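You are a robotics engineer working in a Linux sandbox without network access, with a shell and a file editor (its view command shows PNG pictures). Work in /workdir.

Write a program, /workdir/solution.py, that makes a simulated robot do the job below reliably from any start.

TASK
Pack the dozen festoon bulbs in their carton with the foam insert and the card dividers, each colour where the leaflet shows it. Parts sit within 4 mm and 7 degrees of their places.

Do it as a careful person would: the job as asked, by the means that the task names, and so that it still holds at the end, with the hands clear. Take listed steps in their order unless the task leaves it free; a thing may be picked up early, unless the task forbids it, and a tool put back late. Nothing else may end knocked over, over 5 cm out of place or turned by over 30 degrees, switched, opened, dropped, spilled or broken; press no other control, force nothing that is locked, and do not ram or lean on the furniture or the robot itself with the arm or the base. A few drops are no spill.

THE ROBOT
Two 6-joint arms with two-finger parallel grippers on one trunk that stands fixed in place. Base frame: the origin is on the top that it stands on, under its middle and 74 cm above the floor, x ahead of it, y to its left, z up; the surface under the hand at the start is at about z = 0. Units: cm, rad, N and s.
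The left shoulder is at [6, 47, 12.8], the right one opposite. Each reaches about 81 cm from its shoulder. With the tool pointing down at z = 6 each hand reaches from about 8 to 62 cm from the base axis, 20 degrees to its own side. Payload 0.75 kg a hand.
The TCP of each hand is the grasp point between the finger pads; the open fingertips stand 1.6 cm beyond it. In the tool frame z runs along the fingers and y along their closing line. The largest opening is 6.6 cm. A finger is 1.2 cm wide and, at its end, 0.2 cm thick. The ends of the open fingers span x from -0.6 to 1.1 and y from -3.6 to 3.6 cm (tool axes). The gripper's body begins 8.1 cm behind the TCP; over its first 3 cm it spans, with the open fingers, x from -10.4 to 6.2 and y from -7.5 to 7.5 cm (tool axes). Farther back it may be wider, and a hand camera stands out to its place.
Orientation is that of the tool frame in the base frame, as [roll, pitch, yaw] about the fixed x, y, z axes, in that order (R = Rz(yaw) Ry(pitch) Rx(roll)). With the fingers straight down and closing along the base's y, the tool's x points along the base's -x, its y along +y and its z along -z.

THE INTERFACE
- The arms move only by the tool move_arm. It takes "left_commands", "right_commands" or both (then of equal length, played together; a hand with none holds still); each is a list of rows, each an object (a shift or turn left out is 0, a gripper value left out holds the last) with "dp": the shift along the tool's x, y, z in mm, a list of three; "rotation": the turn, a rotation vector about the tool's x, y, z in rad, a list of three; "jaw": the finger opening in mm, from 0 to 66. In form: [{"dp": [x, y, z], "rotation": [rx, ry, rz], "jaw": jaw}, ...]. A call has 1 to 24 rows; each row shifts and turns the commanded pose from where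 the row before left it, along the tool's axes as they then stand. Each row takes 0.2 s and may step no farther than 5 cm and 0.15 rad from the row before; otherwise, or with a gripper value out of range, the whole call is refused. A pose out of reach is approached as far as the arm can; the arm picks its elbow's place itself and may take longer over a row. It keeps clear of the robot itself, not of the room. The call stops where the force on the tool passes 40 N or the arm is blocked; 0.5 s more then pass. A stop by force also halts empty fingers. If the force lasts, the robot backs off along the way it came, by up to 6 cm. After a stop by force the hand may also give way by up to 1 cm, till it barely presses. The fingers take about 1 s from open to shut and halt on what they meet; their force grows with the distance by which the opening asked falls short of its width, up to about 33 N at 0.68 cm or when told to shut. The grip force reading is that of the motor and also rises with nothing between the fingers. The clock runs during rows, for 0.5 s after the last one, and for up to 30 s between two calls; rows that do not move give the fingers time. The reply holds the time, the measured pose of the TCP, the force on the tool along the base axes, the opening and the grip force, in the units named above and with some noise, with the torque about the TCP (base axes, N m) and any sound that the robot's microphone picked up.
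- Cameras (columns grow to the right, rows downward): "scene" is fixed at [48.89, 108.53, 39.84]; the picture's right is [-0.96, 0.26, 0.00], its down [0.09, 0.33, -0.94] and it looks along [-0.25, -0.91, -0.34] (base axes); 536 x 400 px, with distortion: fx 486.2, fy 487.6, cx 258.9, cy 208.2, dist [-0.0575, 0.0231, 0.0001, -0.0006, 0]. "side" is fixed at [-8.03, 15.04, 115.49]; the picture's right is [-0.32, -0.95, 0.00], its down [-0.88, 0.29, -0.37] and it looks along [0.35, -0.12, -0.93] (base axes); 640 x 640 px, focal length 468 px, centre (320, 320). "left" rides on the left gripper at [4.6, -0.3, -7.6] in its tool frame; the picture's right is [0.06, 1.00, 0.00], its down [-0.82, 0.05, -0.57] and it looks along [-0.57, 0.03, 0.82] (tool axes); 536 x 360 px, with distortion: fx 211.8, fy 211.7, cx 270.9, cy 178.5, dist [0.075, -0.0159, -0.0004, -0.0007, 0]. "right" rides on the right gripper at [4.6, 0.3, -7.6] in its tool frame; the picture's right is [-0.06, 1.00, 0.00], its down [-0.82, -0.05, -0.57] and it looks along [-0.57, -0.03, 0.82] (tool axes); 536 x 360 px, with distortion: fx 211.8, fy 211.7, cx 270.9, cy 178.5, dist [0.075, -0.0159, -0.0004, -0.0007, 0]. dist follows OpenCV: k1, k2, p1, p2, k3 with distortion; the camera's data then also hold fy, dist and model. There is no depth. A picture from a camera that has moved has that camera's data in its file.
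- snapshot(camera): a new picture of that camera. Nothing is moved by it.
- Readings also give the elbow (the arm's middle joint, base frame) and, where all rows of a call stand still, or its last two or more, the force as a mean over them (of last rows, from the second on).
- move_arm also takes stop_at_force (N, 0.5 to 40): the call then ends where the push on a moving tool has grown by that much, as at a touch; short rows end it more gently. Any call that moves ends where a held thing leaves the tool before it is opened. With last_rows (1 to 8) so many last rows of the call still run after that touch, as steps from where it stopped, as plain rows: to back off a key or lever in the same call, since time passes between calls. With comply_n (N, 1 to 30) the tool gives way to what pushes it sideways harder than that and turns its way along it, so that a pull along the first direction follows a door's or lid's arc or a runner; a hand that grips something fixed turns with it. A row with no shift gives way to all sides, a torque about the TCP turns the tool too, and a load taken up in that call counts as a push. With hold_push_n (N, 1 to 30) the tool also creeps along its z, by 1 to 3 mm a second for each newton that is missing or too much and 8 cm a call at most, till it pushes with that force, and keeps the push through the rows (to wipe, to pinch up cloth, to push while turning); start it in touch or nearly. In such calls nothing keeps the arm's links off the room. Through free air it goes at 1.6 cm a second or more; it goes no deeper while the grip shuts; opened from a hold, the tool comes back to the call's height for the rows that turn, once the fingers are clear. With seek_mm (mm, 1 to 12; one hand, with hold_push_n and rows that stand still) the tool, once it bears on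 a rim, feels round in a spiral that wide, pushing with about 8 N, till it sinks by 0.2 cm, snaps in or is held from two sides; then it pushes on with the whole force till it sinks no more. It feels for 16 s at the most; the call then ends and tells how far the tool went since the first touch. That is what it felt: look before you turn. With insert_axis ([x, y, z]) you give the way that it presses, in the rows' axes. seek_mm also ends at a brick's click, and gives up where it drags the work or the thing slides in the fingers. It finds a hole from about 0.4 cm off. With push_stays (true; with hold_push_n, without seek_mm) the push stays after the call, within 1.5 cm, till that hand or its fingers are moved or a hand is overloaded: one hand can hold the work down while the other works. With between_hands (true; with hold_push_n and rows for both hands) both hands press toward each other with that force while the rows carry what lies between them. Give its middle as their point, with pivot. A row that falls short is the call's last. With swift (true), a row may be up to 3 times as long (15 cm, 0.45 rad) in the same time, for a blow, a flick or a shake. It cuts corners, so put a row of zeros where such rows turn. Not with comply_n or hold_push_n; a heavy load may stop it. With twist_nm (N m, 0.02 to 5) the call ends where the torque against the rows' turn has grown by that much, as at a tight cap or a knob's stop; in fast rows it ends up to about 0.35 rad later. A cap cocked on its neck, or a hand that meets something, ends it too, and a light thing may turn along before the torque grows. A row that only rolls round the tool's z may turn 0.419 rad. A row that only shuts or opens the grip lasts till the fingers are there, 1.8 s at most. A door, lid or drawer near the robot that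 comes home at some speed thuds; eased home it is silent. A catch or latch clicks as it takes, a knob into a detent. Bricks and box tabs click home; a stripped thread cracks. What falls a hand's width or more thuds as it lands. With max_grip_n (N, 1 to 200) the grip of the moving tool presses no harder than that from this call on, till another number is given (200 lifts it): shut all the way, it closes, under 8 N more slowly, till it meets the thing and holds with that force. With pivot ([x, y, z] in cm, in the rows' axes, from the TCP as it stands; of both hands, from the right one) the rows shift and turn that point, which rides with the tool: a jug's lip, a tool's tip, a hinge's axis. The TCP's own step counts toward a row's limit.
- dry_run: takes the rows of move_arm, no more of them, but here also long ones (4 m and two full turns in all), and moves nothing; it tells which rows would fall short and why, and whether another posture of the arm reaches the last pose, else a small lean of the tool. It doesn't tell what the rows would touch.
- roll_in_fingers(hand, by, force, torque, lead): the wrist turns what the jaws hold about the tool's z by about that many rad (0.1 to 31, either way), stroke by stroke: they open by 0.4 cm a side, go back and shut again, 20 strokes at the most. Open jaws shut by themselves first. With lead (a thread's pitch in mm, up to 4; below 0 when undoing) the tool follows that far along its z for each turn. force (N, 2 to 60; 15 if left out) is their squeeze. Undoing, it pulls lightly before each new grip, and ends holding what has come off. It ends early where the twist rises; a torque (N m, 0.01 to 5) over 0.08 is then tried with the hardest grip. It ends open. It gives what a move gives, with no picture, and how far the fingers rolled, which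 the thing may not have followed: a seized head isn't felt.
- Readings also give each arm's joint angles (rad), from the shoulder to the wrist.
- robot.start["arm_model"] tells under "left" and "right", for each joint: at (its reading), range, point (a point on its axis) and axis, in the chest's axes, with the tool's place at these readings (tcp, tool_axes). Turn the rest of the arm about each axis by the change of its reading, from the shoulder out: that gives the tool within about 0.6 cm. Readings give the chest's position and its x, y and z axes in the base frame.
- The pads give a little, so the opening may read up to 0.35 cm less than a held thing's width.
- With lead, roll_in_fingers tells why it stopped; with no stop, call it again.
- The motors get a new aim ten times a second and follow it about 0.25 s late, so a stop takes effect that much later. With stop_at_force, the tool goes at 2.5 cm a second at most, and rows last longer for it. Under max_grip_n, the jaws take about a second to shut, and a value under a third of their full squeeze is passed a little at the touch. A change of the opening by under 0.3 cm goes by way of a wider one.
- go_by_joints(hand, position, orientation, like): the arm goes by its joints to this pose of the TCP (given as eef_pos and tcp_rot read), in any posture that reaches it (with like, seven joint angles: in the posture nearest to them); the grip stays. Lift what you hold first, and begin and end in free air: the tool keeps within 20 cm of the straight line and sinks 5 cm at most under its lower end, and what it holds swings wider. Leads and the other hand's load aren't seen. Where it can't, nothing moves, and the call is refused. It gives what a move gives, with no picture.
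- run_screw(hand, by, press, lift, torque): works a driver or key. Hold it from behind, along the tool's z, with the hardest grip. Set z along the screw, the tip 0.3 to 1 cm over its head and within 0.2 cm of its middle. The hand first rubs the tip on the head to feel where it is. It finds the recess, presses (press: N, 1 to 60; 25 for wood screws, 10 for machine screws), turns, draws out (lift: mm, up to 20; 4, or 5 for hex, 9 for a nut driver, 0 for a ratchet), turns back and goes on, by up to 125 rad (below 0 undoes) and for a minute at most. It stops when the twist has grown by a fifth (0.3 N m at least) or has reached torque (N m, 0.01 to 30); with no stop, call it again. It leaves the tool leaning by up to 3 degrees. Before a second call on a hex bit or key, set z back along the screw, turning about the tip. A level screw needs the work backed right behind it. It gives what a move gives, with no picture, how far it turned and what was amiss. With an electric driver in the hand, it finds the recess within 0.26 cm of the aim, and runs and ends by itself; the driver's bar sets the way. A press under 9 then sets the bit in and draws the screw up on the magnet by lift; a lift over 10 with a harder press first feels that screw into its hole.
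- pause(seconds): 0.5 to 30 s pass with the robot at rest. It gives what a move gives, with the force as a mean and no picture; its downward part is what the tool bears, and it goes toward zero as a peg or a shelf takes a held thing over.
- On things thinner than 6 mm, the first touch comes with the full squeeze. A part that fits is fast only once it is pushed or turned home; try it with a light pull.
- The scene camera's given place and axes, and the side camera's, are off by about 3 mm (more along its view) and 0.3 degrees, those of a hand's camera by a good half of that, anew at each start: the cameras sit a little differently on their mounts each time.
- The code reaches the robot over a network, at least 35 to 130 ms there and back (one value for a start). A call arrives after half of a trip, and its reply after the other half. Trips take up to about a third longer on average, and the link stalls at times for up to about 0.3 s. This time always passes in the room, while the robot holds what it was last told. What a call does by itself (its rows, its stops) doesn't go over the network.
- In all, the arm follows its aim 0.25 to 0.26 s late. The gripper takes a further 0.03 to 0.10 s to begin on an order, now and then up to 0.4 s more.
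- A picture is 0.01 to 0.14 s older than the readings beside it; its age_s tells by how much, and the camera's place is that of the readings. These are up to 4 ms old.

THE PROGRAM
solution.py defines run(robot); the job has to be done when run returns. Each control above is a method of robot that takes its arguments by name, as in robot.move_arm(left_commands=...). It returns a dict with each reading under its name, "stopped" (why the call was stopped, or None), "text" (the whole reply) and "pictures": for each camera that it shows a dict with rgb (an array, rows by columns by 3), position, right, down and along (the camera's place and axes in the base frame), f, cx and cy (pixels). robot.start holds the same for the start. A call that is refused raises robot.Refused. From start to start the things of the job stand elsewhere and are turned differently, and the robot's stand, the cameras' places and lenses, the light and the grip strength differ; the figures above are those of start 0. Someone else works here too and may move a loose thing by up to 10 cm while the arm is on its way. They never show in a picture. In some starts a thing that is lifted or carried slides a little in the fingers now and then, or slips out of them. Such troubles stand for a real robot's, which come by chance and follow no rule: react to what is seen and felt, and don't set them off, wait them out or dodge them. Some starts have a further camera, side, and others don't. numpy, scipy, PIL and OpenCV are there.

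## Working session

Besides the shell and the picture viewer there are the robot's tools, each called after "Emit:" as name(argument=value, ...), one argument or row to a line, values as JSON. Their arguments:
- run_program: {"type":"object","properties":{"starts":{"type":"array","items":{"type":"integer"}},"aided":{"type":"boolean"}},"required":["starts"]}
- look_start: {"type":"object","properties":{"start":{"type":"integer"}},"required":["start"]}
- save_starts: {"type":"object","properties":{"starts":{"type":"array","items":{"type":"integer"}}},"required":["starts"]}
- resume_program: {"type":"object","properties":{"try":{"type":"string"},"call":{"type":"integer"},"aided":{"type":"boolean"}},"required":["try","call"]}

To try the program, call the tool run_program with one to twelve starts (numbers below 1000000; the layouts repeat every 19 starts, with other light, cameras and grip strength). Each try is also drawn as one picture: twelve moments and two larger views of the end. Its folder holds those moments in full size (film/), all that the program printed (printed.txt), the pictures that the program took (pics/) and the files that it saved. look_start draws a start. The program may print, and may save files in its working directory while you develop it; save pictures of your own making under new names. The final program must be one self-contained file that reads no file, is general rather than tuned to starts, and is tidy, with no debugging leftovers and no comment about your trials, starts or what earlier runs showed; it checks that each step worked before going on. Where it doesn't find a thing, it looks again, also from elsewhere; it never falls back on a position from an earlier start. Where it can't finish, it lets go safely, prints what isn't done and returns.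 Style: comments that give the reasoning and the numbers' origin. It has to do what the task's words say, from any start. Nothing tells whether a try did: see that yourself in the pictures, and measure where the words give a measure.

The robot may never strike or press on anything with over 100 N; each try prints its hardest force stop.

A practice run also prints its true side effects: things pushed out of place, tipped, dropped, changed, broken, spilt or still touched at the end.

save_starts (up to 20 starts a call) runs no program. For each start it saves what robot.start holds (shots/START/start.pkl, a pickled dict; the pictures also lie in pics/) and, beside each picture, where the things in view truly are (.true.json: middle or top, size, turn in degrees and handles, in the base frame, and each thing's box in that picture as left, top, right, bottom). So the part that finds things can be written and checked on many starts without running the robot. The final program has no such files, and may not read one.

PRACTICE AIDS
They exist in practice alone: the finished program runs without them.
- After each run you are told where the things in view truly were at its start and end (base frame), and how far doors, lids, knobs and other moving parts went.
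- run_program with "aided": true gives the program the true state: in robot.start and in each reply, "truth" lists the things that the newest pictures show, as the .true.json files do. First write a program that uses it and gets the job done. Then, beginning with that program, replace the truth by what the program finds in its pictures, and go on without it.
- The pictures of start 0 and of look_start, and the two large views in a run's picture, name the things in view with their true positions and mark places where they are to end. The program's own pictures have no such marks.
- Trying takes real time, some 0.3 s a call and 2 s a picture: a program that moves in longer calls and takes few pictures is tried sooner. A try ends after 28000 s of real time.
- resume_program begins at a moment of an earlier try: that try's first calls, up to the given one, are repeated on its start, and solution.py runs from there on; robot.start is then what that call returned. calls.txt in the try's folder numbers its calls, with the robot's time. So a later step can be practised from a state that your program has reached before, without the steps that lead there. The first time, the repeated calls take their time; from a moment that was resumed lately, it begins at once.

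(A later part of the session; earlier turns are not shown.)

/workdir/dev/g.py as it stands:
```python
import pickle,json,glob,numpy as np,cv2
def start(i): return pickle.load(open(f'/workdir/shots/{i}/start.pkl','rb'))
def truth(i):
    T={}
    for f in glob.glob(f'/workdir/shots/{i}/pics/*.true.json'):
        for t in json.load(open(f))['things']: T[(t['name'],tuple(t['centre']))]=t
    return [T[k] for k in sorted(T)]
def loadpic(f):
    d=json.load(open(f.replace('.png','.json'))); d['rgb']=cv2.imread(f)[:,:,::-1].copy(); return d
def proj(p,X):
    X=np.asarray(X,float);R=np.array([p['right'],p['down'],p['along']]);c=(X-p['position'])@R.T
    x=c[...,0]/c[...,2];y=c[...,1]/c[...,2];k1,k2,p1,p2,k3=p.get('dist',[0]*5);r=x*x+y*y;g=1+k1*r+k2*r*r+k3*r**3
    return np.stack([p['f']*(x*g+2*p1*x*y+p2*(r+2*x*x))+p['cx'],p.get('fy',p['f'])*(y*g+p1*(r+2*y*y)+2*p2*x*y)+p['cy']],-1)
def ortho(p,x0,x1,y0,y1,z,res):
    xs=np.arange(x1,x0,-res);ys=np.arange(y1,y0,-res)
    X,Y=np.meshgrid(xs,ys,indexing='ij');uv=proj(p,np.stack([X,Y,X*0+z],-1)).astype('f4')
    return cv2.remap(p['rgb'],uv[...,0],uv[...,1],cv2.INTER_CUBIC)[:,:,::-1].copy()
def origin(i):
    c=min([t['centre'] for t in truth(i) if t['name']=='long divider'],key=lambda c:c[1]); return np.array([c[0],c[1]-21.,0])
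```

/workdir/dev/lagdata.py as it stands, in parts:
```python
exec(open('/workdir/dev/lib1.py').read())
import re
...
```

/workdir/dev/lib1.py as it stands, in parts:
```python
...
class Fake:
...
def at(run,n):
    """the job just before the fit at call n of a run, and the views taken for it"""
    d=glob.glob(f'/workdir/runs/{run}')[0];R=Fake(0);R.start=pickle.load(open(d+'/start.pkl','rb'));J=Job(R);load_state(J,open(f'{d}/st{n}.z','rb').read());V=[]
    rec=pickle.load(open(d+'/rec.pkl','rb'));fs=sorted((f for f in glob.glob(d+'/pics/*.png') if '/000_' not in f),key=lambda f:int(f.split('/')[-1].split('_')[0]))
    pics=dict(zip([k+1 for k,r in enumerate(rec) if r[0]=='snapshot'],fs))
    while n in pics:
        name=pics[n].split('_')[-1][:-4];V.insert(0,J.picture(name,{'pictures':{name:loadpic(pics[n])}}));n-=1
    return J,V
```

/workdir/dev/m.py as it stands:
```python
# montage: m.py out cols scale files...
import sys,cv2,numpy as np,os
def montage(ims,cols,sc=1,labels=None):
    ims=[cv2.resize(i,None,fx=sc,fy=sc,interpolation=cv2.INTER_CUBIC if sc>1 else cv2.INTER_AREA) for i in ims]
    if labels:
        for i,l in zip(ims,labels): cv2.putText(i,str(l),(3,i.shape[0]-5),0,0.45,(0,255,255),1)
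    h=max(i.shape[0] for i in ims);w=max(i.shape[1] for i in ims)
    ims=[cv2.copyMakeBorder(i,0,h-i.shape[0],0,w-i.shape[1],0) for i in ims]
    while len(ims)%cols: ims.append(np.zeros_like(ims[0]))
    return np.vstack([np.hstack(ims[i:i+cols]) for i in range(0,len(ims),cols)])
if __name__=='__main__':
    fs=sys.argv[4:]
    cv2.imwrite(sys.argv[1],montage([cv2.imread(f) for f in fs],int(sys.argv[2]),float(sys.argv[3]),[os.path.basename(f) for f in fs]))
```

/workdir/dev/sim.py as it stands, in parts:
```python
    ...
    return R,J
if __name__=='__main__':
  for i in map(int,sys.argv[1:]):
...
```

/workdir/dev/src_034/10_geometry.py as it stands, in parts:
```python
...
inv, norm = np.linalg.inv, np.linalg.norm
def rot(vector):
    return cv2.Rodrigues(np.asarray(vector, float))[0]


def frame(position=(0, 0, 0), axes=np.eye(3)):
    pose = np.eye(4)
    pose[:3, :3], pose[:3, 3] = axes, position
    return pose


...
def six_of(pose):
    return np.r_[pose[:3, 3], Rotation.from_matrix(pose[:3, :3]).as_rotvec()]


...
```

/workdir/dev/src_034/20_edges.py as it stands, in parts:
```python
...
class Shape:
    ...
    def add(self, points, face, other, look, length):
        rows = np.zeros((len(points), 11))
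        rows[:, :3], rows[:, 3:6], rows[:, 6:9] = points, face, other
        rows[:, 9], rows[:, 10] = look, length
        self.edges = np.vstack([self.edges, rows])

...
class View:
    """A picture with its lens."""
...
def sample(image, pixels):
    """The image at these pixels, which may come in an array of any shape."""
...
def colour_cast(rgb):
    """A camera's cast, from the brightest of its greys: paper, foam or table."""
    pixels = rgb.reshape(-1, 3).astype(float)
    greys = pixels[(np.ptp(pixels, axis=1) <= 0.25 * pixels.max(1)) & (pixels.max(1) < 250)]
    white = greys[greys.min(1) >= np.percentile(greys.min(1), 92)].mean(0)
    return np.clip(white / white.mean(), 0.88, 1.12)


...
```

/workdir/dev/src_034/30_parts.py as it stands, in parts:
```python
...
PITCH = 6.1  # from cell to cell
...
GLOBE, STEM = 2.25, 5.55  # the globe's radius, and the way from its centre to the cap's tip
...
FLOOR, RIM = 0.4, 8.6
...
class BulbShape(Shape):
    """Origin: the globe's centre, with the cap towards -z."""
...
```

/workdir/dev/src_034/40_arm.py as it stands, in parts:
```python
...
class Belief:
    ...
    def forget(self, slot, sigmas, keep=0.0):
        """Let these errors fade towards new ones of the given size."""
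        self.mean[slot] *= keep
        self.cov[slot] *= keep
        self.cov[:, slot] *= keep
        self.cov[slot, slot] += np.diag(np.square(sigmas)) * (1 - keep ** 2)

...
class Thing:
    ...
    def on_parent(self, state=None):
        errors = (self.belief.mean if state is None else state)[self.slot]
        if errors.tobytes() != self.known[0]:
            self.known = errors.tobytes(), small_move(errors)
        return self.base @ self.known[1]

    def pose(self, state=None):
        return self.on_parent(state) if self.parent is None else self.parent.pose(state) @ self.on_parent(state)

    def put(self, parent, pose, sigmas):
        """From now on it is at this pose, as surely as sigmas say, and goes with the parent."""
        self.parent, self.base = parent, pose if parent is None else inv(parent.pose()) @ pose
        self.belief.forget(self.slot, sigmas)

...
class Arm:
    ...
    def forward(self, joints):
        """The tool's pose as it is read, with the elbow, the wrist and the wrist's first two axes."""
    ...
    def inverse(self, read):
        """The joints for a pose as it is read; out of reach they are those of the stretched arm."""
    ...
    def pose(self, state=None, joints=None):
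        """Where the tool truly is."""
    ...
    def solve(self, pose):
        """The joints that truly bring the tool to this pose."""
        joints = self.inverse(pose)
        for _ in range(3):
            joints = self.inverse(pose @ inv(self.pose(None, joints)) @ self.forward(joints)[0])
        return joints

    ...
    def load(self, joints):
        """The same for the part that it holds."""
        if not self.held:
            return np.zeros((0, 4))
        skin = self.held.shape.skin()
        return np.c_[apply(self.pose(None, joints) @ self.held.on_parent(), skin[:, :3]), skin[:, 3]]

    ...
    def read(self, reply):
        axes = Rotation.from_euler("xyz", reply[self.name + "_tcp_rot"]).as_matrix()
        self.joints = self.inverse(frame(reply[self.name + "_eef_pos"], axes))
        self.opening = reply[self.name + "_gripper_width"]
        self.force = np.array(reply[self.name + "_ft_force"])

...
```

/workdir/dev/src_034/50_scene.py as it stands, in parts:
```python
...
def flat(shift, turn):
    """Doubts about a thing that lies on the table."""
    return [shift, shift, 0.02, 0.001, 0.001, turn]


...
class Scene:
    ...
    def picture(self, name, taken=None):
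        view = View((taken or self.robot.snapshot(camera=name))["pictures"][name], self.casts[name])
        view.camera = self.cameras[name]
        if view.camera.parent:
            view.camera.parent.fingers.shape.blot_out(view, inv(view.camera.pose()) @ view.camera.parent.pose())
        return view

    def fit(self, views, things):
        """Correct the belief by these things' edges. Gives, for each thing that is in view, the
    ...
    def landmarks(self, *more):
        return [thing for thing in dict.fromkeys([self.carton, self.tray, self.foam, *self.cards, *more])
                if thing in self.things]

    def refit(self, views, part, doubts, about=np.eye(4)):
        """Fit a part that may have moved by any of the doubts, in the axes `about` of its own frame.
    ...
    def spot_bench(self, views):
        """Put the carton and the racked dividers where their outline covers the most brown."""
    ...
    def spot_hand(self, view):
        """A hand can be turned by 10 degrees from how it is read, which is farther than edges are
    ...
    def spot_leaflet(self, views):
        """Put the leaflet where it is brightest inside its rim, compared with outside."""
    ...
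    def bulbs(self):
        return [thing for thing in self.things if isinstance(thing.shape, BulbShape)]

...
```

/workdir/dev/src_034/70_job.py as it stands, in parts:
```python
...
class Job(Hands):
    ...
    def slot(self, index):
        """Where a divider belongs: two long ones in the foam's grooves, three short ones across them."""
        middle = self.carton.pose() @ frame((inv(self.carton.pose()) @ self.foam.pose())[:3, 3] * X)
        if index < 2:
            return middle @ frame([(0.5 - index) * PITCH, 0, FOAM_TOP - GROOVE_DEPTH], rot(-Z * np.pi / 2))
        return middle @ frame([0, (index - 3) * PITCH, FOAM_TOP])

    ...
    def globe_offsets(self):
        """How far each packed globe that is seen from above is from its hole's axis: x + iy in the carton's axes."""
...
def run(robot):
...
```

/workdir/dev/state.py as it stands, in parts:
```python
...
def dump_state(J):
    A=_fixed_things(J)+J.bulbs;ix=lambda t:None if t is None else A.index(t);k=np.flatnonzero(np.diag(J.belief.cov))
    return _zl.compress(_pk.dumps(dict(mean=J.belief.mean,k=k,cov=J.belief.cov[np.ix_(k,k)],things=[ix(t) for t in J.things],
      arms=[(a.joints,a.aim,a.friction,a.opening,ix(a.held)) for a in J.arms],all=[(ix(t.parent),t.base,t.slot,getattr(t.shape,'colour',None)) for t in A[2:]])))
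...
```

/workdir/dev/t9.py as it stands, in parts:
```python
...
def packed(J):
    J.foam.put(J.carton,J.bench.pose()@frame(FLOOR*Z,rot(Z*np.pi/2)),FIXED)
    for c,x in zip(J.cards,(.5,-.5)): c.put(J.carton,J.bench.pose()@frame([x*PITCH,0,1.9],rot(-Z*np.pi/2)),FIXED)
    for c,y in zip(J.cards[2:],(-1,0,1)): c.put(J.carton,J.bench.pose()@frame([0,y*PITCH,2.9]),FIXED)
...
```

```bash
cd /workdir; cat > dev/t60.py <<'EOF'
# replay the last look of a final-build run from its pictures
exec(open('/workdir/dev/lib1.py').read())
def replay(d):
    fs=sorted(glob.glob(d+'/pics/*.png'),key=lambda f:int(f.split('/')[-1].split('_')[0]))
    R=Fake(0);J=Job(R)
    P0={f.split('_')[-1][:-4]:loadpic(f) for f in fs if '/000_' in f}
    for n in J.fixed:
        if n in P0: J.cameras[n].base=View(P0[n]).told
    J.casts={n:colour_cast(p['rgb']) for n,p in P0.items()}
    def pic(f):
        n=f.split('_')[-1][:-4];p=loadpic(f)
        if n in('left','right'):
            a=getattr(J,n);b=a.joints;a.joints=a.inverse(View(p).told@inv(a.mount));J.belief.forget(a.rest,a.REST,np.exp(-norm(a.joints-b)))
        return Scene.picture(J,n,{'pictures':{n:p}})
    k=len(P0);V=[pic(f) for f in fs[k:2*k]];J.spot_bench(V)
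    for v in V:
        if v.camera.parent: J.spot_hand(v)
        J.fit([v],J.landmarks())
    J.spot_leaflet(V)
    for f in fs[2*k:2*k+2]: J.fit([pic(f)],J.landmarks())
    J.things.append(J.foam);J.foam.put(J.carton,J.carton.pose()@frame(FLOOR*Z,rot(Z*np.pi/2)),flat(.1,.005))
    for i,c in enumerate(J.cards): c.put(J.carton,J.slot(i),[.1,.1,.02,.01,.001,.005])
    return J,fs,pic
if __name__=='__main__':
  for line in open(sys.argv[2]):
    w=line.split()
    if sys.argv[3:] and w[0] not in sys.argv[3:]: continue
    J,fs,pic=replay(f'/workdir/runs/{sys.argv[1]}_start{w[0]}')
    for (r,c),col in zip(itertools.product((1,0,-1),(1.5,.5,-.5,-1.5)),'RYGBGBRYYRBG'):
        b=J.add(col+str((r,c)),BulbShape('RYGB'.index(col)),J.carton,frame([r*PITCH,c*PITCH,FLOOR+STEM]));J.packed[b]=(r,c)
    for f in fs[-4:]: J.fit([pic(f)],J.landmarks())
    it=iter(fs[-4:]);J.picture=lambda n:pic(next(it));J.travel=lambda *a:0;J.look_down_on=lambda *a:0
    o=J.globe_offsets();pt=lambda s: complex(*map(float,s.split(',')));f=pt(w[4]);T=[pt(s[1:])-f for s in w[13:]]
    print(w[0])
    for b,(r,c) in J.packed.items():
        t=min((t-PITCH*complex(r,c) for t in T),key=abs)
        print('  ',b.name,'seen %.2f %.2f |%.2f|'%(o[b].real,o[b].imag,abs(o[b])) if b in o else 'unseen','true middle %.2f %.2f'%(t.real,t.imag) if abs(t)<2 else '')
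EOF
cd dev; OMP_NUM_THREADS=1 python3 t60.py 034 end034.txt 229 230; ls ../runs/034_start229/pics/*.png | sort -V | tail -6
```

```text
229
   R(1, 1.5) seen 0.10 0.14 |0.17| true middle 0.00 -0.05
   Y(1, 0.5) seen 0.04 0.04 |0.05| true middle -0.10 -0.05
   G(1, -0.5) seen 0.01 -0.07 |0.07| 
   B(1, -1.5) seen 0.14 0.07 |0.16| 
   G(0, 1.5) seen -0.00 0.18 |0.18| true middle 0.00 0.05
   B(0, 0.5) seen -0.01 0.05 |0.05| true middle 0.00 0.05
   R(0, -0.5) seen -0.06 -0.02 |0.06| true middle -0.10 -0.05
   Y(0, -1.5) seen -0.09 -0.10 |0.13| true middle -0.10 -0.05
   Y(-1, 1.5) seen 0.30 -0.42 |0.52| true middle 0.10 -0.35
   R(-1, 0.5) seen 0.04 -0.03 |0.05| true middle 0.00 -0.05
   B(-1, -0.5) seen -0.06 -0.08 |0.10| true middle -0.10 -0.15
   G(-1, -1.5) seen -0.05 0.04 |0.06| true middle -0.10 -0.05
230
   R(1, 1.5) seen 0.11 0.23 |0.25| true middle 0.00 0.05
   Y(1, 0.5) seen 0.06 -0.01 |0.06| true middle 0.00 -0.05
   G(1, -0.5) seen 0.05 -0.03 |0.06| true middle 0.00 -0.05
   B(1, -1.5) seen -0.02 0.03 |0.03| true middle -0.10 -0.15
   G(0, 1.5) seen 0.02 0.04 |0.04| true middle 0.00 -0.15
   B(0, 0.5) seen -0.05 -0.02 |0.06| true middle -0.10 -0.15
   R(0, -0.5) seen 0.00 -0.10 |0.10| true middle 0.00 -0.15
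   Y(0, -1.5) seen -0.14 0.02 |0.15| true middle -0.20 0.05
   Y(-1, 1.5) seen -0.16 -0.02 |0.16| true middle -0.20 -0.05
   R(-1, 0.5) seen -0.00 -0.10 |0.10| true middle 0.00 -0.15
   B(-1, -0.5) seen -0.05 0.01 |0.05| 
   G(-1, -1.5) seen 0.01 0.10 |0.10| 
../runs/034_start229/pics/733_left.png
../runs/034_start229/pics/734_right.png
../runs/034_start229/pics/737_right.png
../runs/034_start229/pics/739_right.png
../runs/034_start229/pics/741_right.png
../runs/034_start229/pics/744_right.png
```

```bash
cd /workdir; for d in runs/034_start*; do echo -n "$d: "; ls $d/pics/*.png | sort -V | tac | awk '/left/{exit}{n++}END{print n}'; done; nproc; cd dev; for s in 223 224 225 226 227 228 229 230 231 232 233 234; do (OMP_NUM_THREADS=1 python3 t60.py 034 end034.txt $s > /tmp/i$s.txt 2>&1 &) ; done; sleep 100; cat /tmp/i2*.txt | python3 -c "
import sys,re,numpy as np
E={};run=[]
def flush():
    if run:
        m=np.median([e for _,e in run],axis=0)
        for k,e in run: E.setdefault(k,[]).append(e-m)
        run.clear()
for l in sys.stdin:
    m=re.match(r'\s+(\S+ \S+) seen (\S+) (\S+) \S+ true middle (\S+) (\S+)',l)
    if m: v=np.array(m.groups()[1:],float);run.append((m[1],v[:2]-v[2:]))
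    elif l[0]!=' ': flush()
    elif 'unseen' in l: print(l)
flush()
for k,v in sorted(E.items(),key=lambda kv:kv[0][1:]): print(k,len(v),np.mean(v,0).round(2),np.std(v,0).round(2),np.linalg.norm(v,axis=1).max().round(2))
"
```

```text
runs/034_start223: 5
runs/034_start224: 5
runs/034_start225: 5
runs/034_start226: 5
runs/034_start227: 5
runs/034_start228: 5
runs/034_start229: 5
runs/034_start230: 10
runs/034_start231: 5
runs/034_start232: 5
runs/034_start233: 5
runs/034_start234: 5
2
```

```bash
cd /workdir/dev; while pgrep -f t60.py >/dev/null; do sleep 3; done; cat > estat.py <<'EOF'
import sys,re,numpy as np
E={};run=[]
def flush():
    if run:
        m=np.median([e for _,e in run],axis=0)
        for k,e in run: E.setdefault(k,[]).append(e-m)
        run.clear()
for l in sys.stdin:
    m=re.match(r'\s+(\S+ \S+) seen (\S+) (\S+) \S+ true middle (\S+) (\S+)',l)
    if m: v=np.array(m.groups()[1:],float);run.append((m[1],v[:2]-v[2:]))
    elif l[0]!=' ': flush()
    elif 'unseen' in l: print(l)
flush()
for k,v in sorted(E.items(),key=lambda kv:kv[0][1:]): print(k,len(v),np.mean(v,0).round(2),np.std(v,0).round(2),np.linalg.norm(v,axis=1).max().round(2))
EOF
cat /tmp/i2??.txt | python3 estat.py; head -5 /tmp/i223.txt; tail -45 ../runs/034_start230/calls.txt | tr '\n' ' '
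```

```text
B(-1, -0.5) 10 [-0.04 -0.02] [0.05 0.04] 0.12
G(-1, -1.5) 10 [-0.04 -0.  ] [0.05 0.06] 0.12
R(-1, 0.5) 12 [-0.01 -0.  ] [0.03 0.03] 0.08
Y(-1, 1.5) 12 [-0.    0.01] [0.06 0.06] 0.2
R(0, -0.5) 12 [-0.03 -0.01] [0.03 0.03] 0.11
Y(0, -1.5) 12 [-0.04 -0.08] [0.05 0.03] 0.16
B(0, 0.5) 7 [-0.01 -0.  ] [0.02 0.04] 0.08
G(0, 1.5) 8 [0.01 0.06] [0.04 0.04] 0.14
G(1, -0.5) 6 [0.04 0.  ] [0.04 0.04] 0.13
B(1, -1.5) 7 [0.05 0.04] [0.05 0.06] 0.16
Y(1, 0.5) 12 [ 0.05 -0.  ] [0.04 0.04] 0.12
R(1, 1.5) 12 [0.11 0.11] [0.05 0.05] 0.26
223
   R(1, 1.5) seen 0.09 0.04 |0.10| true middle -0.10 -0.05
   Y(1, 0.5) seen 0.02 -0.07 |0.07| true middle -0.10 0.05
   G(1, -0.5) seen 0.16 -0.02 |0.16| true middle 0.10 0.05
   B(1, -1.5) seen 0.02 0.07 |0.07| 
694 1037.0 s move_arm 695 1037.8 s move_arm 696 1037.8 s snapshot 697 1037.9 s snapshot 698 1044.0 s move_arm 699 1046.2 s move_arm 700 1047.2 s move_arm 701 1048.8 s move_arm 702 1048.8 s snapshot 703 1048.9 s snapshot 704 1055.4 s move_arm 705 1061.0 s move_arm 706 1066.4 s move_arm 707 1067.2 s move_arm 708 1067.3 s snapshot 709 1074.0 s move_arm 710 1074.1 s snapshot 711 1080.7 s move_arm 712 1080.8 s snapshot 713 1087.6 s move_arm 714 1087.8 s snapshot 715 1094.7 s move_arm 716 1094.8 s snapshot 717 1098.7 s move_arm 718 1099.7 s move_arm 719 1100.5 s move_arm 720 1101.3 s move_arm 721 1103.8 s move_arm 722 1106.0 s move_arm 723 1106.8 s move_arm 724 1108.8 s move_arm 725 1110.0 s move_arm 726 1112.3 s move_arm 727 1113.1 s move_arm 728 1115.8 s move_arm 729 1115.9 s snapshot 730 1124.6 s move_arm 731 1124.7 s snapshot 732 1133.0 s move_arm 733 1133.1 s snapshot 734 1142.1 s move_arm 735 1142.2 s snapshot 736 1149.7 s move_arm 737 1155.2 s move_arm 738 1156.2 s move_arm 
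```

```bash
cd /workdir/dev; cat > t61.py <<'EOF'
__name__='x'
exec(open('/workdir/dev/t60.py').read())
J,fs,pic=replay('/workdir/runs/034_start229')
for (r,c),col in zip(itertools.product((1,0,-1),(1.5,.5,-.5,-1.5)),'RYGBGBRYYRBG'):
    b=J.add(col+str((r,c)),BulbShape('RYGB'.index(col)),J.carton,frame([r*PITCH,c*PITCH,FLOOR+STEM]));J.packed[b]=(r,c)
for f in fs[-6:-4]: J.fit([pic(f)],J.landmarks())
Yb=list(J.packed)[8]
for b in J.packed: b.put(J.carton,b.pose(),flat(.4,0))
ims=[]
for f in fs[-4:]:
    v=pic(f);print(f[-14:],'carton',J.refit([v],J.carton,[flat(.1,.005)]))
    for b in J.packed:
        if b is Yb:
            k=J.belief.mean.copy(),J.belief.cov.copy();J.belief.forget(b.slot,flat(.4,0));s=J.fit([v],[b]).get(b,0);print('   alone',round(s,2),b.met,J.belief.mean[b.slot][:2]);J.belief.mean,J.belief.cov=k
        s=J.fit([v],[b]).get(b,0)
        if b is Yb: print('   seq',round(s,2),b.met,J.belief.mean[b.slot][:2],np.sqrt(np.diag(J.belief.cov)[b.slot][:2]))
    k=J.belief.mean.copy(),J.belief.cov.copy();DRAW=2;IMS.clear();J.fit([v],J.landmarks(*J.packed));ims.append(IMS[0]);DRAW=0;J.belief.mean,J.belief.cov=k
print(np.array([J.belief.mean[b.slot][:2] for b in J.packed]).T)
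cv2.imwrite('/tmp/o.png',np.vstack([np.hstack([i[:460] for i in ims[:2]]),np.hstack([i[:460] for i in ims[2:]])]))
EOF
OMP_NUM_THREADS=1 python3 t61.py
```

```text
/737_right.png carton 0.8309859154929577
   alone 0 3 [ 0.208 -0.269]
   seq 0 3 [ 0.208 -0.269] [0.083 0.267]
/739_right.png carton 0.8023952095808383
   alone 0.92 22 [ 0.2   -0.526]
   seq 0.88 22 [ 0.205 -0.527] [0.029 0.055]
/741_right.png carton 0.83
   alone 0 2 [ 0.027 -0.115]
   seq 0 2 [ 0.187 -0.531] [0.026 0.052]
/744_right.png carton 0.7609756097560976
   alone 0.88 29 [ 0.171 -0.51 ]
   seq 0.94 29 [ 0.178 -0.526] [0.017 0.034]
[[-0.032 -0.075 -0.089  0.07  -0.126 -0.118 -0.148 -0.164  0.177 -0.067 -0.148 -0.112]
 [ 0.073 -0.029 -0.133  0.012  0.088 -0.039 -0.107 -0.177 -0.526 -0.143 -0.183 -0.064]]
```

View /tmp/o.png

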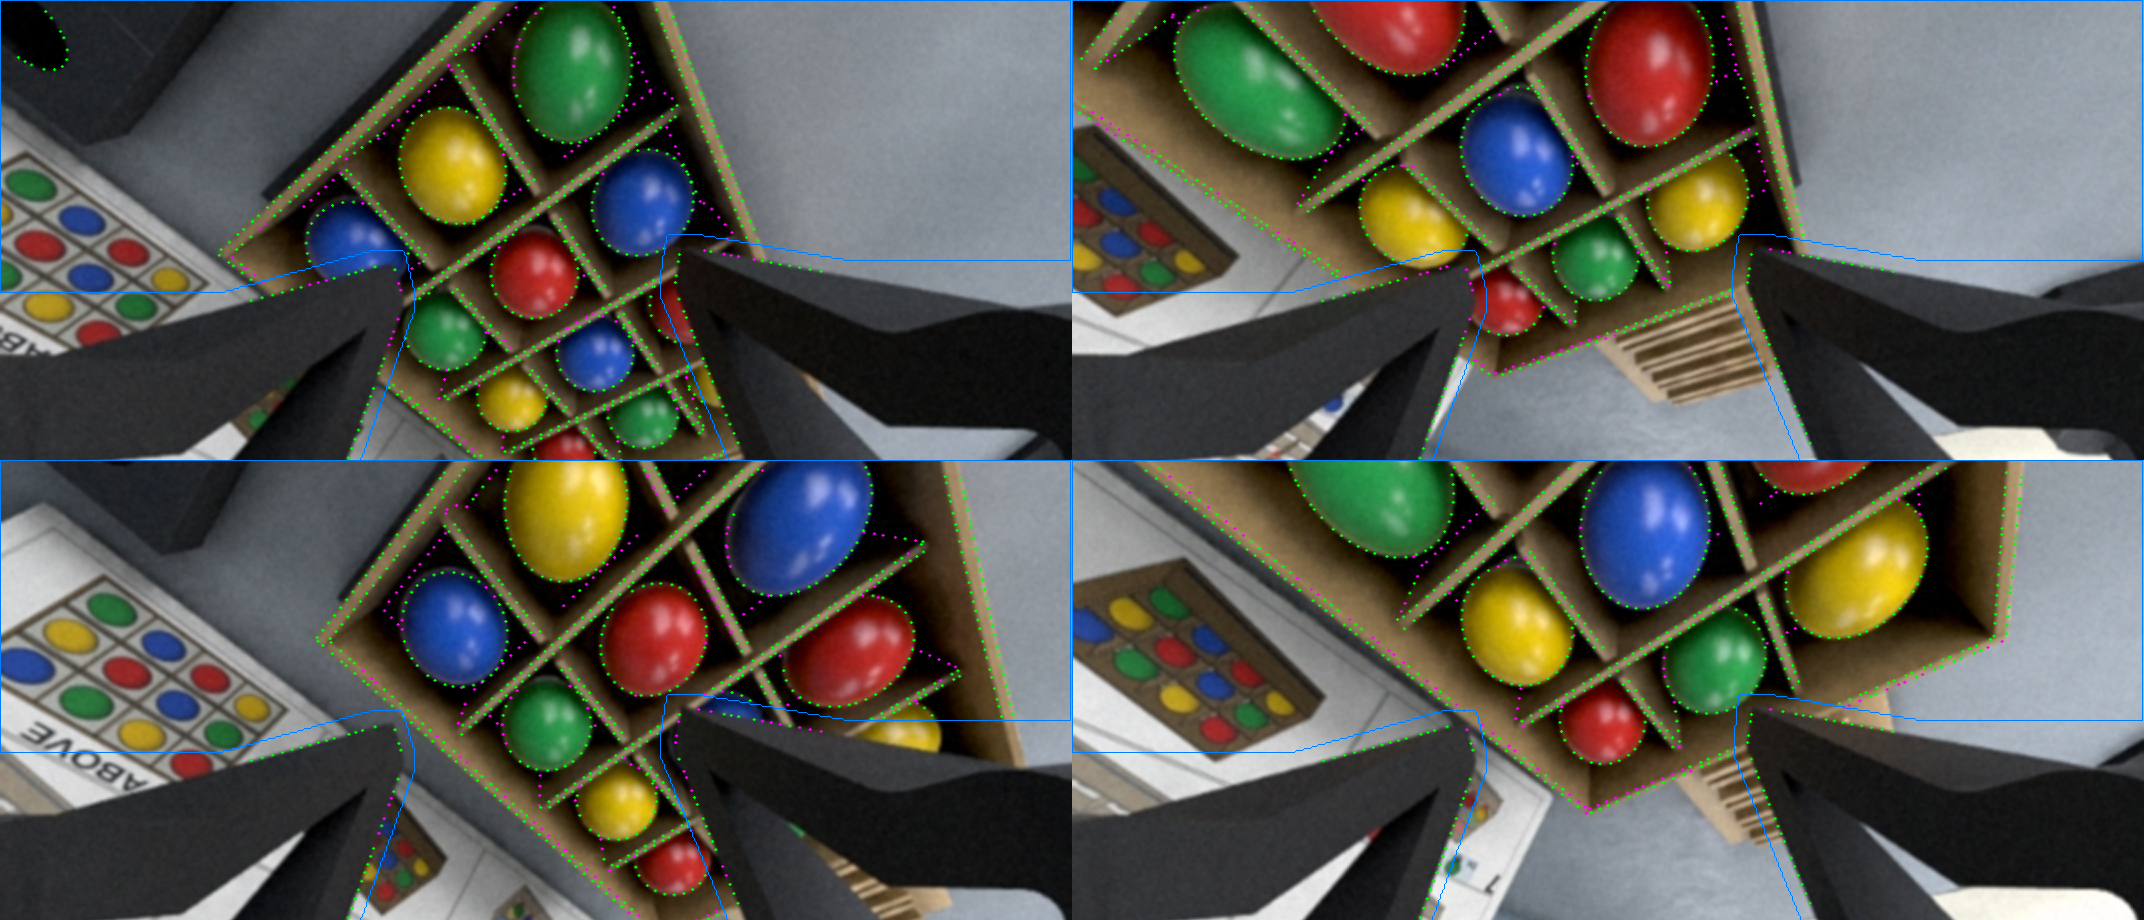

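```bash
cd /workdir/dev; cat > t62.py <<'EOF'
# approximate replay of a whole final-build run on its recorded pictures
exec(open('/workdir/dev/lib1.py').read())
d=glob.glob(f'/workdir/runs/{sys.argv[1]}')[0]
fs=sorted(glob.glob(d+'/pics/*.png'),key=lambda f:int(f.split('/')[-1].split('_')[0]));cam=lambda f:f.split('_')[-1][:-4]
R=Fake(0);J=Job(R);P0={cam(f):loadpic(f) for f in fs if '/000_' in f};fs=fs[len(P0):]
for n in J.fixed: J.cameras[n].base=View(P0[n]).told
J.casts={n:colour_cast(p['rgb']) for n,p in P0.items()}
def setj(a,q): b=a.joints;a.joints=q;J.belief.forget(a.rest,a.REST,np.exp(-norm(q-b)))
jof=lambda a,p:a.inverse(View(p).told@inv(a.mount))
for a in J.arms: a.joints=jof(a,P0[a.name])
R.start=dict(R.start,pictures=P0)
def picture(n,taken=None):
    if taken: return Scene.picture(J,n,taken)
    f=fs.pop(0)
    if cam(f)!=n: print('DESYNC',f,n);sys.exit()
    p=loadpic(f)
    if n in('left','right'): a=getattr(J,n);q=jof(a,p);e=norm((a.forward(q)[0]-a.forward(a.joints)[0])[:3,3]);e>1.5 and print('  far',f[-14:],round(e,1));setj(a,q)
    return Scene.picture(J,n,{'pictures':{n:p}})
J.picture=picture
Arm.follow=lambda s,path,free=True:setj(s,path[-1])
Arm.send=lambda *a,**k:0;Arm.accepts=lambda *a:True
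Job.travel=lambda s,a,pose:setj(a,a.solve(pose))
_take=Job.take
def take(s,arm,part,*a): R.part=part;return _take(s,arm,part,*a)
Job.take=take
def jaws(s,o,force=0): s.opening=o or (3.44 if R.part is J.foam else .19 if R.part in J.cards else 4.36)
Arm.jaws=jaws
_go=Job.globe_offsets
def go(s):
    pickle.dump((dump_state(s),[s.bulbs.index(b) for b in s.packed],s.casts,list(fs)),open(f'/tmp/last_{sys.argv[1]}.pkl','wb'))
    print('carton',six_of(s.carton.on_parent()),*[six_of(inv(s.carton.pose())@c.pose()) for c in s.cards],sep='\n')
    o=_go(s)
    for b in s.packed: print(b.name,np.round(o.get(b,np.nan),2),(inv(s.carton.pose())@b.pose())[:3,3])
    return o
Job.globe_offsets=go
Job0=Job;Job=lambda r:J
run(R)
EOF
time OMP_NUM_THREADS=1 timeout 560 python3 t62.py 034_start229 2>&1 | tail -60
```

```text
  far /318_right.png 7.7
carton
[ 0.028 -0.104  0.     0.     0.    -0.002]
[ 2.94   0.002  1.968  0.001 -0.001 -1.57 ]
[-3.147  0.046  1.958  0.003 -0.005 -1.569]
[-0.119 -6.126  2.932  0.001  0.    -0.001]
[-0.108  0.018  2.922  0.002 -0.002 -0.001]
[-0.131  6.135  2.945  0.004 -0.002  0.003]
red bulb (0.06+0.13j) [5.901 9.321 5.948]
yellow bulb (-0.02+0.01j) [5.895 3.101 5.956]
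green bulb (-0.09-0.11j) [ 5.893 -3.117  5.958]
blue bulb (0.02-0.01j) [ 6.079 -9.126  5.946]
green bulb (-0.1+0.24j) [-0.359  9.356  5.953]
blue bulb (-0.13+0.15j) [-0.314  3.166  5.954]
red bulb (-0.22-0.01j) [-0.337 -3.091  5.944]
yellow bulb (-0.29-0.13j) [-0.331 -9.313  5.951]
yellow bulb (0.16-0.32j) [-6.193  8.725  5.959]
red bulb (-0.11+0.06j) [-6.392  3.01   5.935]
blue bulb (-0.25-0.03j) [-6.466 -3.178  5.944]
green bulb (-0.33+0.08j) [-6.476 -9.174  5.946]
The carton is packed.
real	4m29.980s
user	4m28.547s
sys	0m0.643s
```

```bash
cd /workdir/dev; cat > t63.py <<'EOF'
import pickle,glob,numpy as np,re,collections
A=collections.defaultdict(list)
for d in sorted(glob.glob('/workdir/runs/0[23]3_start*')):
    if '214' in d: continue
    r=pickle.load(open(d+'/rec.pkl','rb'));L=open(d+'/log.txt').read();F=None;out=[]
    ev=[(int(m[1]),m[2]) for m in re.finditer(r'^(\d+) > (\w+)',L,re.M)]
    for n,(k,a,x) in enumerate(r,1):
        for t in x.get('truth',[]):
            if 'foam' in t['name'] and t['centre'][2]<1.8 and t['centre'][1]<10:
                c=np.array(t['centre'][:2]);c=10*(c-np.round(c))
                if F is None or np.linalg.norm(c-F)>.6:
                    step=[e for m,e in ev if m<n and e.startswith('pack')];k=sum(e=='check_seat' for m,e in ev if m<n-2)
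                    out.append(f"{k}{[e for m,e in ev if m<n][-1][:4]}({c[0]:.1f},{c[1]:.1f})");F=c
    print(d[-8:],*out)
print(t)
EOF
python3 t63.py
```

```text
_start77 0sink(-1.0,-1.0) 5let_(0.0,-1.0) 6let_(-1.0,-2.0) 8let_(-2.0,-2.0) 14let_(-2.0,-1.0) 15let_(-2.0,-2.0)
_start79 0let_(-1.0,0.0) 1sink(0.0,0.0) 3sink(1.0,0.0) 5hold(2.0,0.0)
_start80 0sink(0.0,1.0) 3hold(1.0,1.0) 4rise(2.0,1.0) 7let_(1.0,0.0) 14let_(0.0,-2.0) 17let_(-1.0,-2.0)
_start82 0let_(-1.0,0.0) 1sink(-2.0,0.0) 2hold(-2.0,-1.0) 2sink(-2.0,-2.0) 2reco(-2.0,-1.0) 2sink(-1.0,-2.0) 3hold(0.0,-1.0) 4sink(-1.0,-1.0) 4sink(0.0,-1.0) 5hold(1.0,-1.0) 5sink(0.0,-1.0) 6let_(1.0,-2.0) 15let_(0.0,-2.0)
_start83 0sink(1.0,1.0) 1sink(0.0,1.0) 3hold(1.0,1.0) 4rise(2.0,1.0) 7sink(2.0,0.0) 7sink(1.0,0.0) 9let_(1.0,-1.0) 16let_(-1.0,-1.0) 18let_(-1.0,-2.0)
_start84 0sink(-1.0,0.0) 0let_(-1.0,-1.0) 1sink(0.0,-1.0) 3let_(1.0,-1.0) 4rise(1.0,-2.0) 11let_(-1.0,-2.0) 16let_(-2.0,-2.0)
_start85 0sink(0.0,-2.0) 2sink(-1.0,-2.0) 7sink(-2.0,-2.0)
_start86 0sink(-1.0,0.0) 1sink(-2.0,0.0) 1sink(-3.0,0.0) 1sink(-2.0,0.0) 10let_(-1.0,-1.0) 12let_(-2.0,-1.0) 14let_(-2.0,-2.0)
_start87 0sink(0.0,1.0) 1sink(-1.0,1.0) 8sink(-1.0,0.0) 10let_(-1.0,-1.0)
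_start91 0sink(-1.0,1.0) 1sink(0.0,1.0) 2hold(0.0,0.0) 2sink(-1.0,0.0) 3hold(0.0,1.0) 4hold(1.0,0.0) 5hold(1.0,1.0) 5sink(1.0,0.0) 6sink(1.0,-1.0) 7sink(1.0,0.0) 8let_(1.0,-1.0) 10let_(0.0,-1.0)
_start93 0sink(0.0,-1.0) 0let_(0.0,0.0) 1sink(-1.0,0.0) 2let_(-1.0,-1.0) 3sink(-2.0,0.0) 3sink(-2.0,-1.0) 4sink(-1.0,0.0) 7sink(-2.0,-2.0) 14sink(-1.0,-1.0) 14sink(-2.0,-1.0) 16let_(-2.0,-2.0)
_start94 0sink(0.0,1.0) 2hold(0.0,0.0) 2let_(0.0,1.0) 3hold(0.0,0.0) 3hold(1.0,0.0) 4hold(2.0,0.0) 8let_(2.0,-1.0) 9sink(1.0,-1.0) 12let_(1.0,-2.0) 14sink(1.0,-1.0) 15let_(0.0,-2.0)
start213 0sink(-1.0,1.0) 9hold(0.0,1.0) 14let_(-1.0,-1.0)
start215 0sink(-1.0,2.0) 0let_(-1.0,1.0) 1hold(0.0,1.0) 1sink(0.0,0.0) 1sink(0.0,-1.0) 2sink(1.0,-1.0) 4sink(1.0,0.0) 4let_(1.0,-1.0) 13let_(0.0,-1.0) 14let_(-1.0,0.0)
start216 0sink(-1.0,1.0) 1sink(0.0,1.0)
start217 0sink(0.0,1.0) 1sink(-1.0,1.0) 5sink(0.0,1.0) 12let_(-1.0,1.0) 15let_(-2.0,0.0)
start218 0let_(0.0,0.0) 1sink(-1.0,0.0) 1let_(0.0,0.0) 2hold(-1.0,0.0) 2hold(0.0,-1.0) 5hold(1.0,-1.0) 6let_(0.0,-1.0) 8let_(0.0,-2.0) 9hold(-2.0,0.0) 13let_(-2.0,-1.0)
start219 0let_(-2.0,0.0) 1sink(-2.0,1.0) 1sink(-3.0,1.0) 1sink(-2.0,1.0) 5let_(-2.0,0.0) 9let_(-2.0,-1.0)
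start220 0let_(0.0,1.0) 2sink(-1.0,1.0) 5let_(0.0,1.0) 8let_(0.0,0.0) 11trav(0.0,1.0) 13trav(1.0,1.0) 17trav(1.0,2.0) 17trav(0.0,2.0) 17let_(1.0,2.0) 19trav(0.0,2.0) 28let_(-1.0,1.0) 29let_(-2.0,0.0)
start221 0let_(0.0,0.0) 1hold(0.0,-1.0) 1sink(-1.0,-1.0) 17let_(-2.0,-1.0)
start222 0let_(-2.0,1.0) 1sink(-3.0,1.0) 1let_(-2.0,1.0) 10sink(-2.0,0.0) 13let_(-2.0,-2.0)
{'name': 'red festoon bulb', 'centre': [29.6, 0.8, 4.3], 'size': [4.5, 4.5, 7.8], 'yaw': -174.0, 'tilt': 0, 'foot_top_z': [0.4, 8.2]}
```

```bash
cd /workdir; for d in runs/033_start*; do echo $d $(grep -n "> globe_offsets\|> straighten" $d/log.txt | cut -d: -f2 | cut -d' ' -f1,3); done; grep -A14 "> globe_offsets" runs/033_start213/log.txt | cut -c1-150 | head -20
```

```text
runs/033_start213 764 globe_offsets
runs/033_start214
runs/033_start215 743 globe_offsets
runs/033_start216 755 globe_offsets
runs/033_start217 811 globe_offsets
runs/033_start218
runs/033_start219 751 globe_offsets 760 straighten 771 globe_offsets
runs/033_start220
runs/033_start221 793 globe_offsets
runs/033_start222 800 globe_offsets
764 > globe_offsets t=1354
764 > travel left t=1354
765 mv left 23 dq [0.91 1.08 -3.45 4.03 5.35 -4.76] dp [-0. 0.11 0.07] F [-5.6 0.4 -4.8] w 6.6
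765 > look_down_on t=1359
765 > travel right t=1359
767 mv right 24 dq [1.92 -3.66 4.84 -0.85 -4.33 8.16] dp [-0.08 0.01 0.02] F [-4.5 -6.6 -2.7] w 6.6
768 FIT ri ca88 tr100 lo94 lo95 sh73 sh72 sh85 fo2 | right -3.60 -7.36 18.26 / 180.0 2.6 -124.4 d[-0.01 -0.05 0.01] 0.1
768 FIT ri re83 | right -3.60 -7.36 18.26 / 180.0 2.6 -124.5 d[-0. -0. 0.] 0.0 | red b 6.30 9.18 5.95 / -0.0 -0.0 -0.1 d[0.14 0.14 0. ] 0.0
768 FIT ri ye86 | right -3.60 -7.36 18.26 / 180.0 2.6 -124.5 d[-0. -0. 0.] 0.0 | yello 6.33 3.13 5.95 / -0.0 -0.0 -0.1 d[0.18 0.19 0. ] 0.0
768 FIT ri gr95 | right -3.60 -7.36 18.26 / 180.0 2.6 -124.5 d[-0. 0. 0.] 0.0 | green 6.24 -2.99 5.95 / -0.0 -0.0 -0.1 d[0.1 0.17 -0. ] 0.0
768 FIT ri bl83 | right -3.60 -7.36 18.26 / 180.0 2.6 -124.5 d[-0. -0. 0.] 0.0 | blue 6.19 -9.15 5.96 / -0.0 -0.0 -0.1 d[0.07 0.11 0. ] 0.0
768 FIT ri gr80 | right -3.60 -7.36 18.26 / 180.0 2.6 -124.5 d[-0. 0. -0.] 0.0 | green 0.00 9.18 5.95 / -0.0 -0.0 -0.1 d[-0.06 0.13 0. ] 0.0
768 FIT ri bl89 | right -3.60 -7.36 18.26 / 180.0 2.6 -124.5 d[-0. 0. -0.] 0.0 | blue 0.03 3.09 5.95 / -0.0 -0.0 -0.1 d[-0.02 0.14 0. ] 0.0
768 FIT ri re91 | right -3.60 -7.36 18.26 / 180.0 2.6 -124.5 d[-0. -0. -0.] 0.0 | red b 0.14 -3.13 5.95 / -0.0 -0.0 -0.1 d[0.1 0.02 0. ] 0.0
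768 FIT ri ye100 | right -3.60 -7.36 18.26 / 180.0 2.6 -124.5 d[0. -0. -0.] 0.0 | yello 0.10 -9.11 5.96 / -0.0 -0.0 -0.1 d[0.08 0.14 0. ] 0.0
```

```bash
cd /workdir/dev; ls ../runs/034_start230/film | tr '\n' ' '; cat > t64.py <<'EOF'
exec(open('/workdir/dev/lib1.py').read())
for line in open('end034.txt'):
    w=line.split();d=f'../runs/034_start{w[0]}';c=np.array([float(w[1]),float(w[2]),0]);p=loadpic(d+'/pics/000_scene.png')
    fs=sorted(glob.glob(d+'/film/*'));ims=[cv2.GaussianBlur(cv2.imread(f)[:,:,::-1].astype('f4'),(0,0),.7) for f in (fs[0],fs[11])];out=[]
    for name,a,b,n in (('+x rim',[9.58,-9,8.6],[9.58,10,8.6],X),('-x foot',[-9.58,-8,3],[-9.58,-8,8],X),('-x rim',[-9.4,-9,8.6],[-9.4,10,8.6],X)):
        if 'foot' in name: a[1]=b[1]=-12.63
        P=np.linspace(a,b,60)+c;s=np.arange(-.9,.9,.02)
        pr=lambda im,o:np.gradient(np.array([sample(im,proj(p,P+(t+o)*n)-.5).mean(0) for t in s]),axis=0)
        A=pr(ims[0],0);os_=np.arange(-.3,.31,.02);out.append('%s %.2f'%(name,os_[np.argmax([(A*pr(ims[1],o)).sum()/norm(pr(ims[1],o)) for o in os_])]))
    print(w[0],w[4],ims[0].shape,*out)
EOF
OMP_NUM_THREADS=1 python3 t64.py
```

```text
00_0s.png 01_46s.png 02_81s.png 03_137s.png 04_194s.png 05_271s.png 06_380s.png 07_525s.png 08_689s.png 09_853s.png 10_997s.png 11_1156s.png 223 36.0,-2.1 (400, 640, 3) +x rim 0.30 -x foot -0.30 -x rim 0.30
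224 35.8,-7.1 (400, 640, 3) +x rim 0.00 -x foot 0.30 -x rim -0.30
225 35.8,-2.1 (400, 640, 3) +x rim 0.00 -x foot 0.08 -x rim -0.30
226 35.8,-2.2 (400, 640, 3) +x rim 0.00 -x foot 0.30 -x rim 0.30
227 35.8,-2.2 (400, 640, 3) +x rim 0.00 -x foot 0.30 -x rim 0.02
228 31.0,3.2 (400, 640, 3) +x rim 0.00 -x foot 0.30 -x rim -0.30
229 35.8,2.8 (400, 640, 3) +x rim 0.00 -x foot -0.04 -x rim 0.22
230 35.8,2.8 (400, 640, 3) +x rim 0.00 -x foot 0.30 -x rim -0.30
231 35.8,-2.1 (400, 640, 3) +x rim -0.16 -x foot 0.28 -x rim -0.18
232 36.1,-2.1 (400, 640, 3) +x rim 0.00 -x foot -0.30 -x rim 0.30
233 35.8,-2.1 (400, 640, 3) +x rim 0.00 -x foot -0.30 -x rim 0.30
234 36.1,2.9 (400, 640, 3) +x rim 0.00 -x foot 0.30 -x rim -0.16
```

```bash
cd /workdir/dev; sed -i 's/cv2.imread(f)\[:,:,::-1\]/cv2.imread(f)[:,52:588,::-1]/' t64.py; OMP_NUM_THREADS=1 python3 t64.py
```

```text
223 36.0,-2.1 (400, 536, 3) +x rim 0.30 -x foot 0.30 -x rim -0.08
224 35.8,-7.1 (400, 536, 3) +x rim 0.30 -x foot -0.24 -x rim -0.14
225 35.8,-2.1 (400, 536, 3) +x rim -0.06 -x foot -0.04 -x rim -0.20
226 35.8,-2.2 (400, 536, 3) +x rim -0.28 -x foot -0.02 -x rim -0.10
227 35.8,-2.2 (400, 536, 3) +x rim -0.10 -x foot -0.22 -x rim -0.24
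228 31.0,3.2 (400, 536, 3) +x rim 0.12 -x foot -0.02 -x rim 0.02
229 35.8,2.8 (400, 536, 3) +x rim -0.04 -x foot -0.30 -x rim -0.10
230 35.8,2.8 (400, 536, 3) +x rim -0.06 -x foot -0.30 -x rim 0.02
231 35.8,-2.1 (400, 536, 3) +x rim -0.26 -x foot -0.02 -x rim -0.14
232 36.1,-2.1 (400, 536, 3) +x rim 0.30 -x foot -0.02 -x rim -0.02
233 35.8,-2.1 (400, 536, 3) +x rim -0.08 -x foot 0.28 -x rim -0.14
234 36.1,2.9 (400, 536, 3) +x rim 0.28 -x foot 0.28 -x rim 0.00
```

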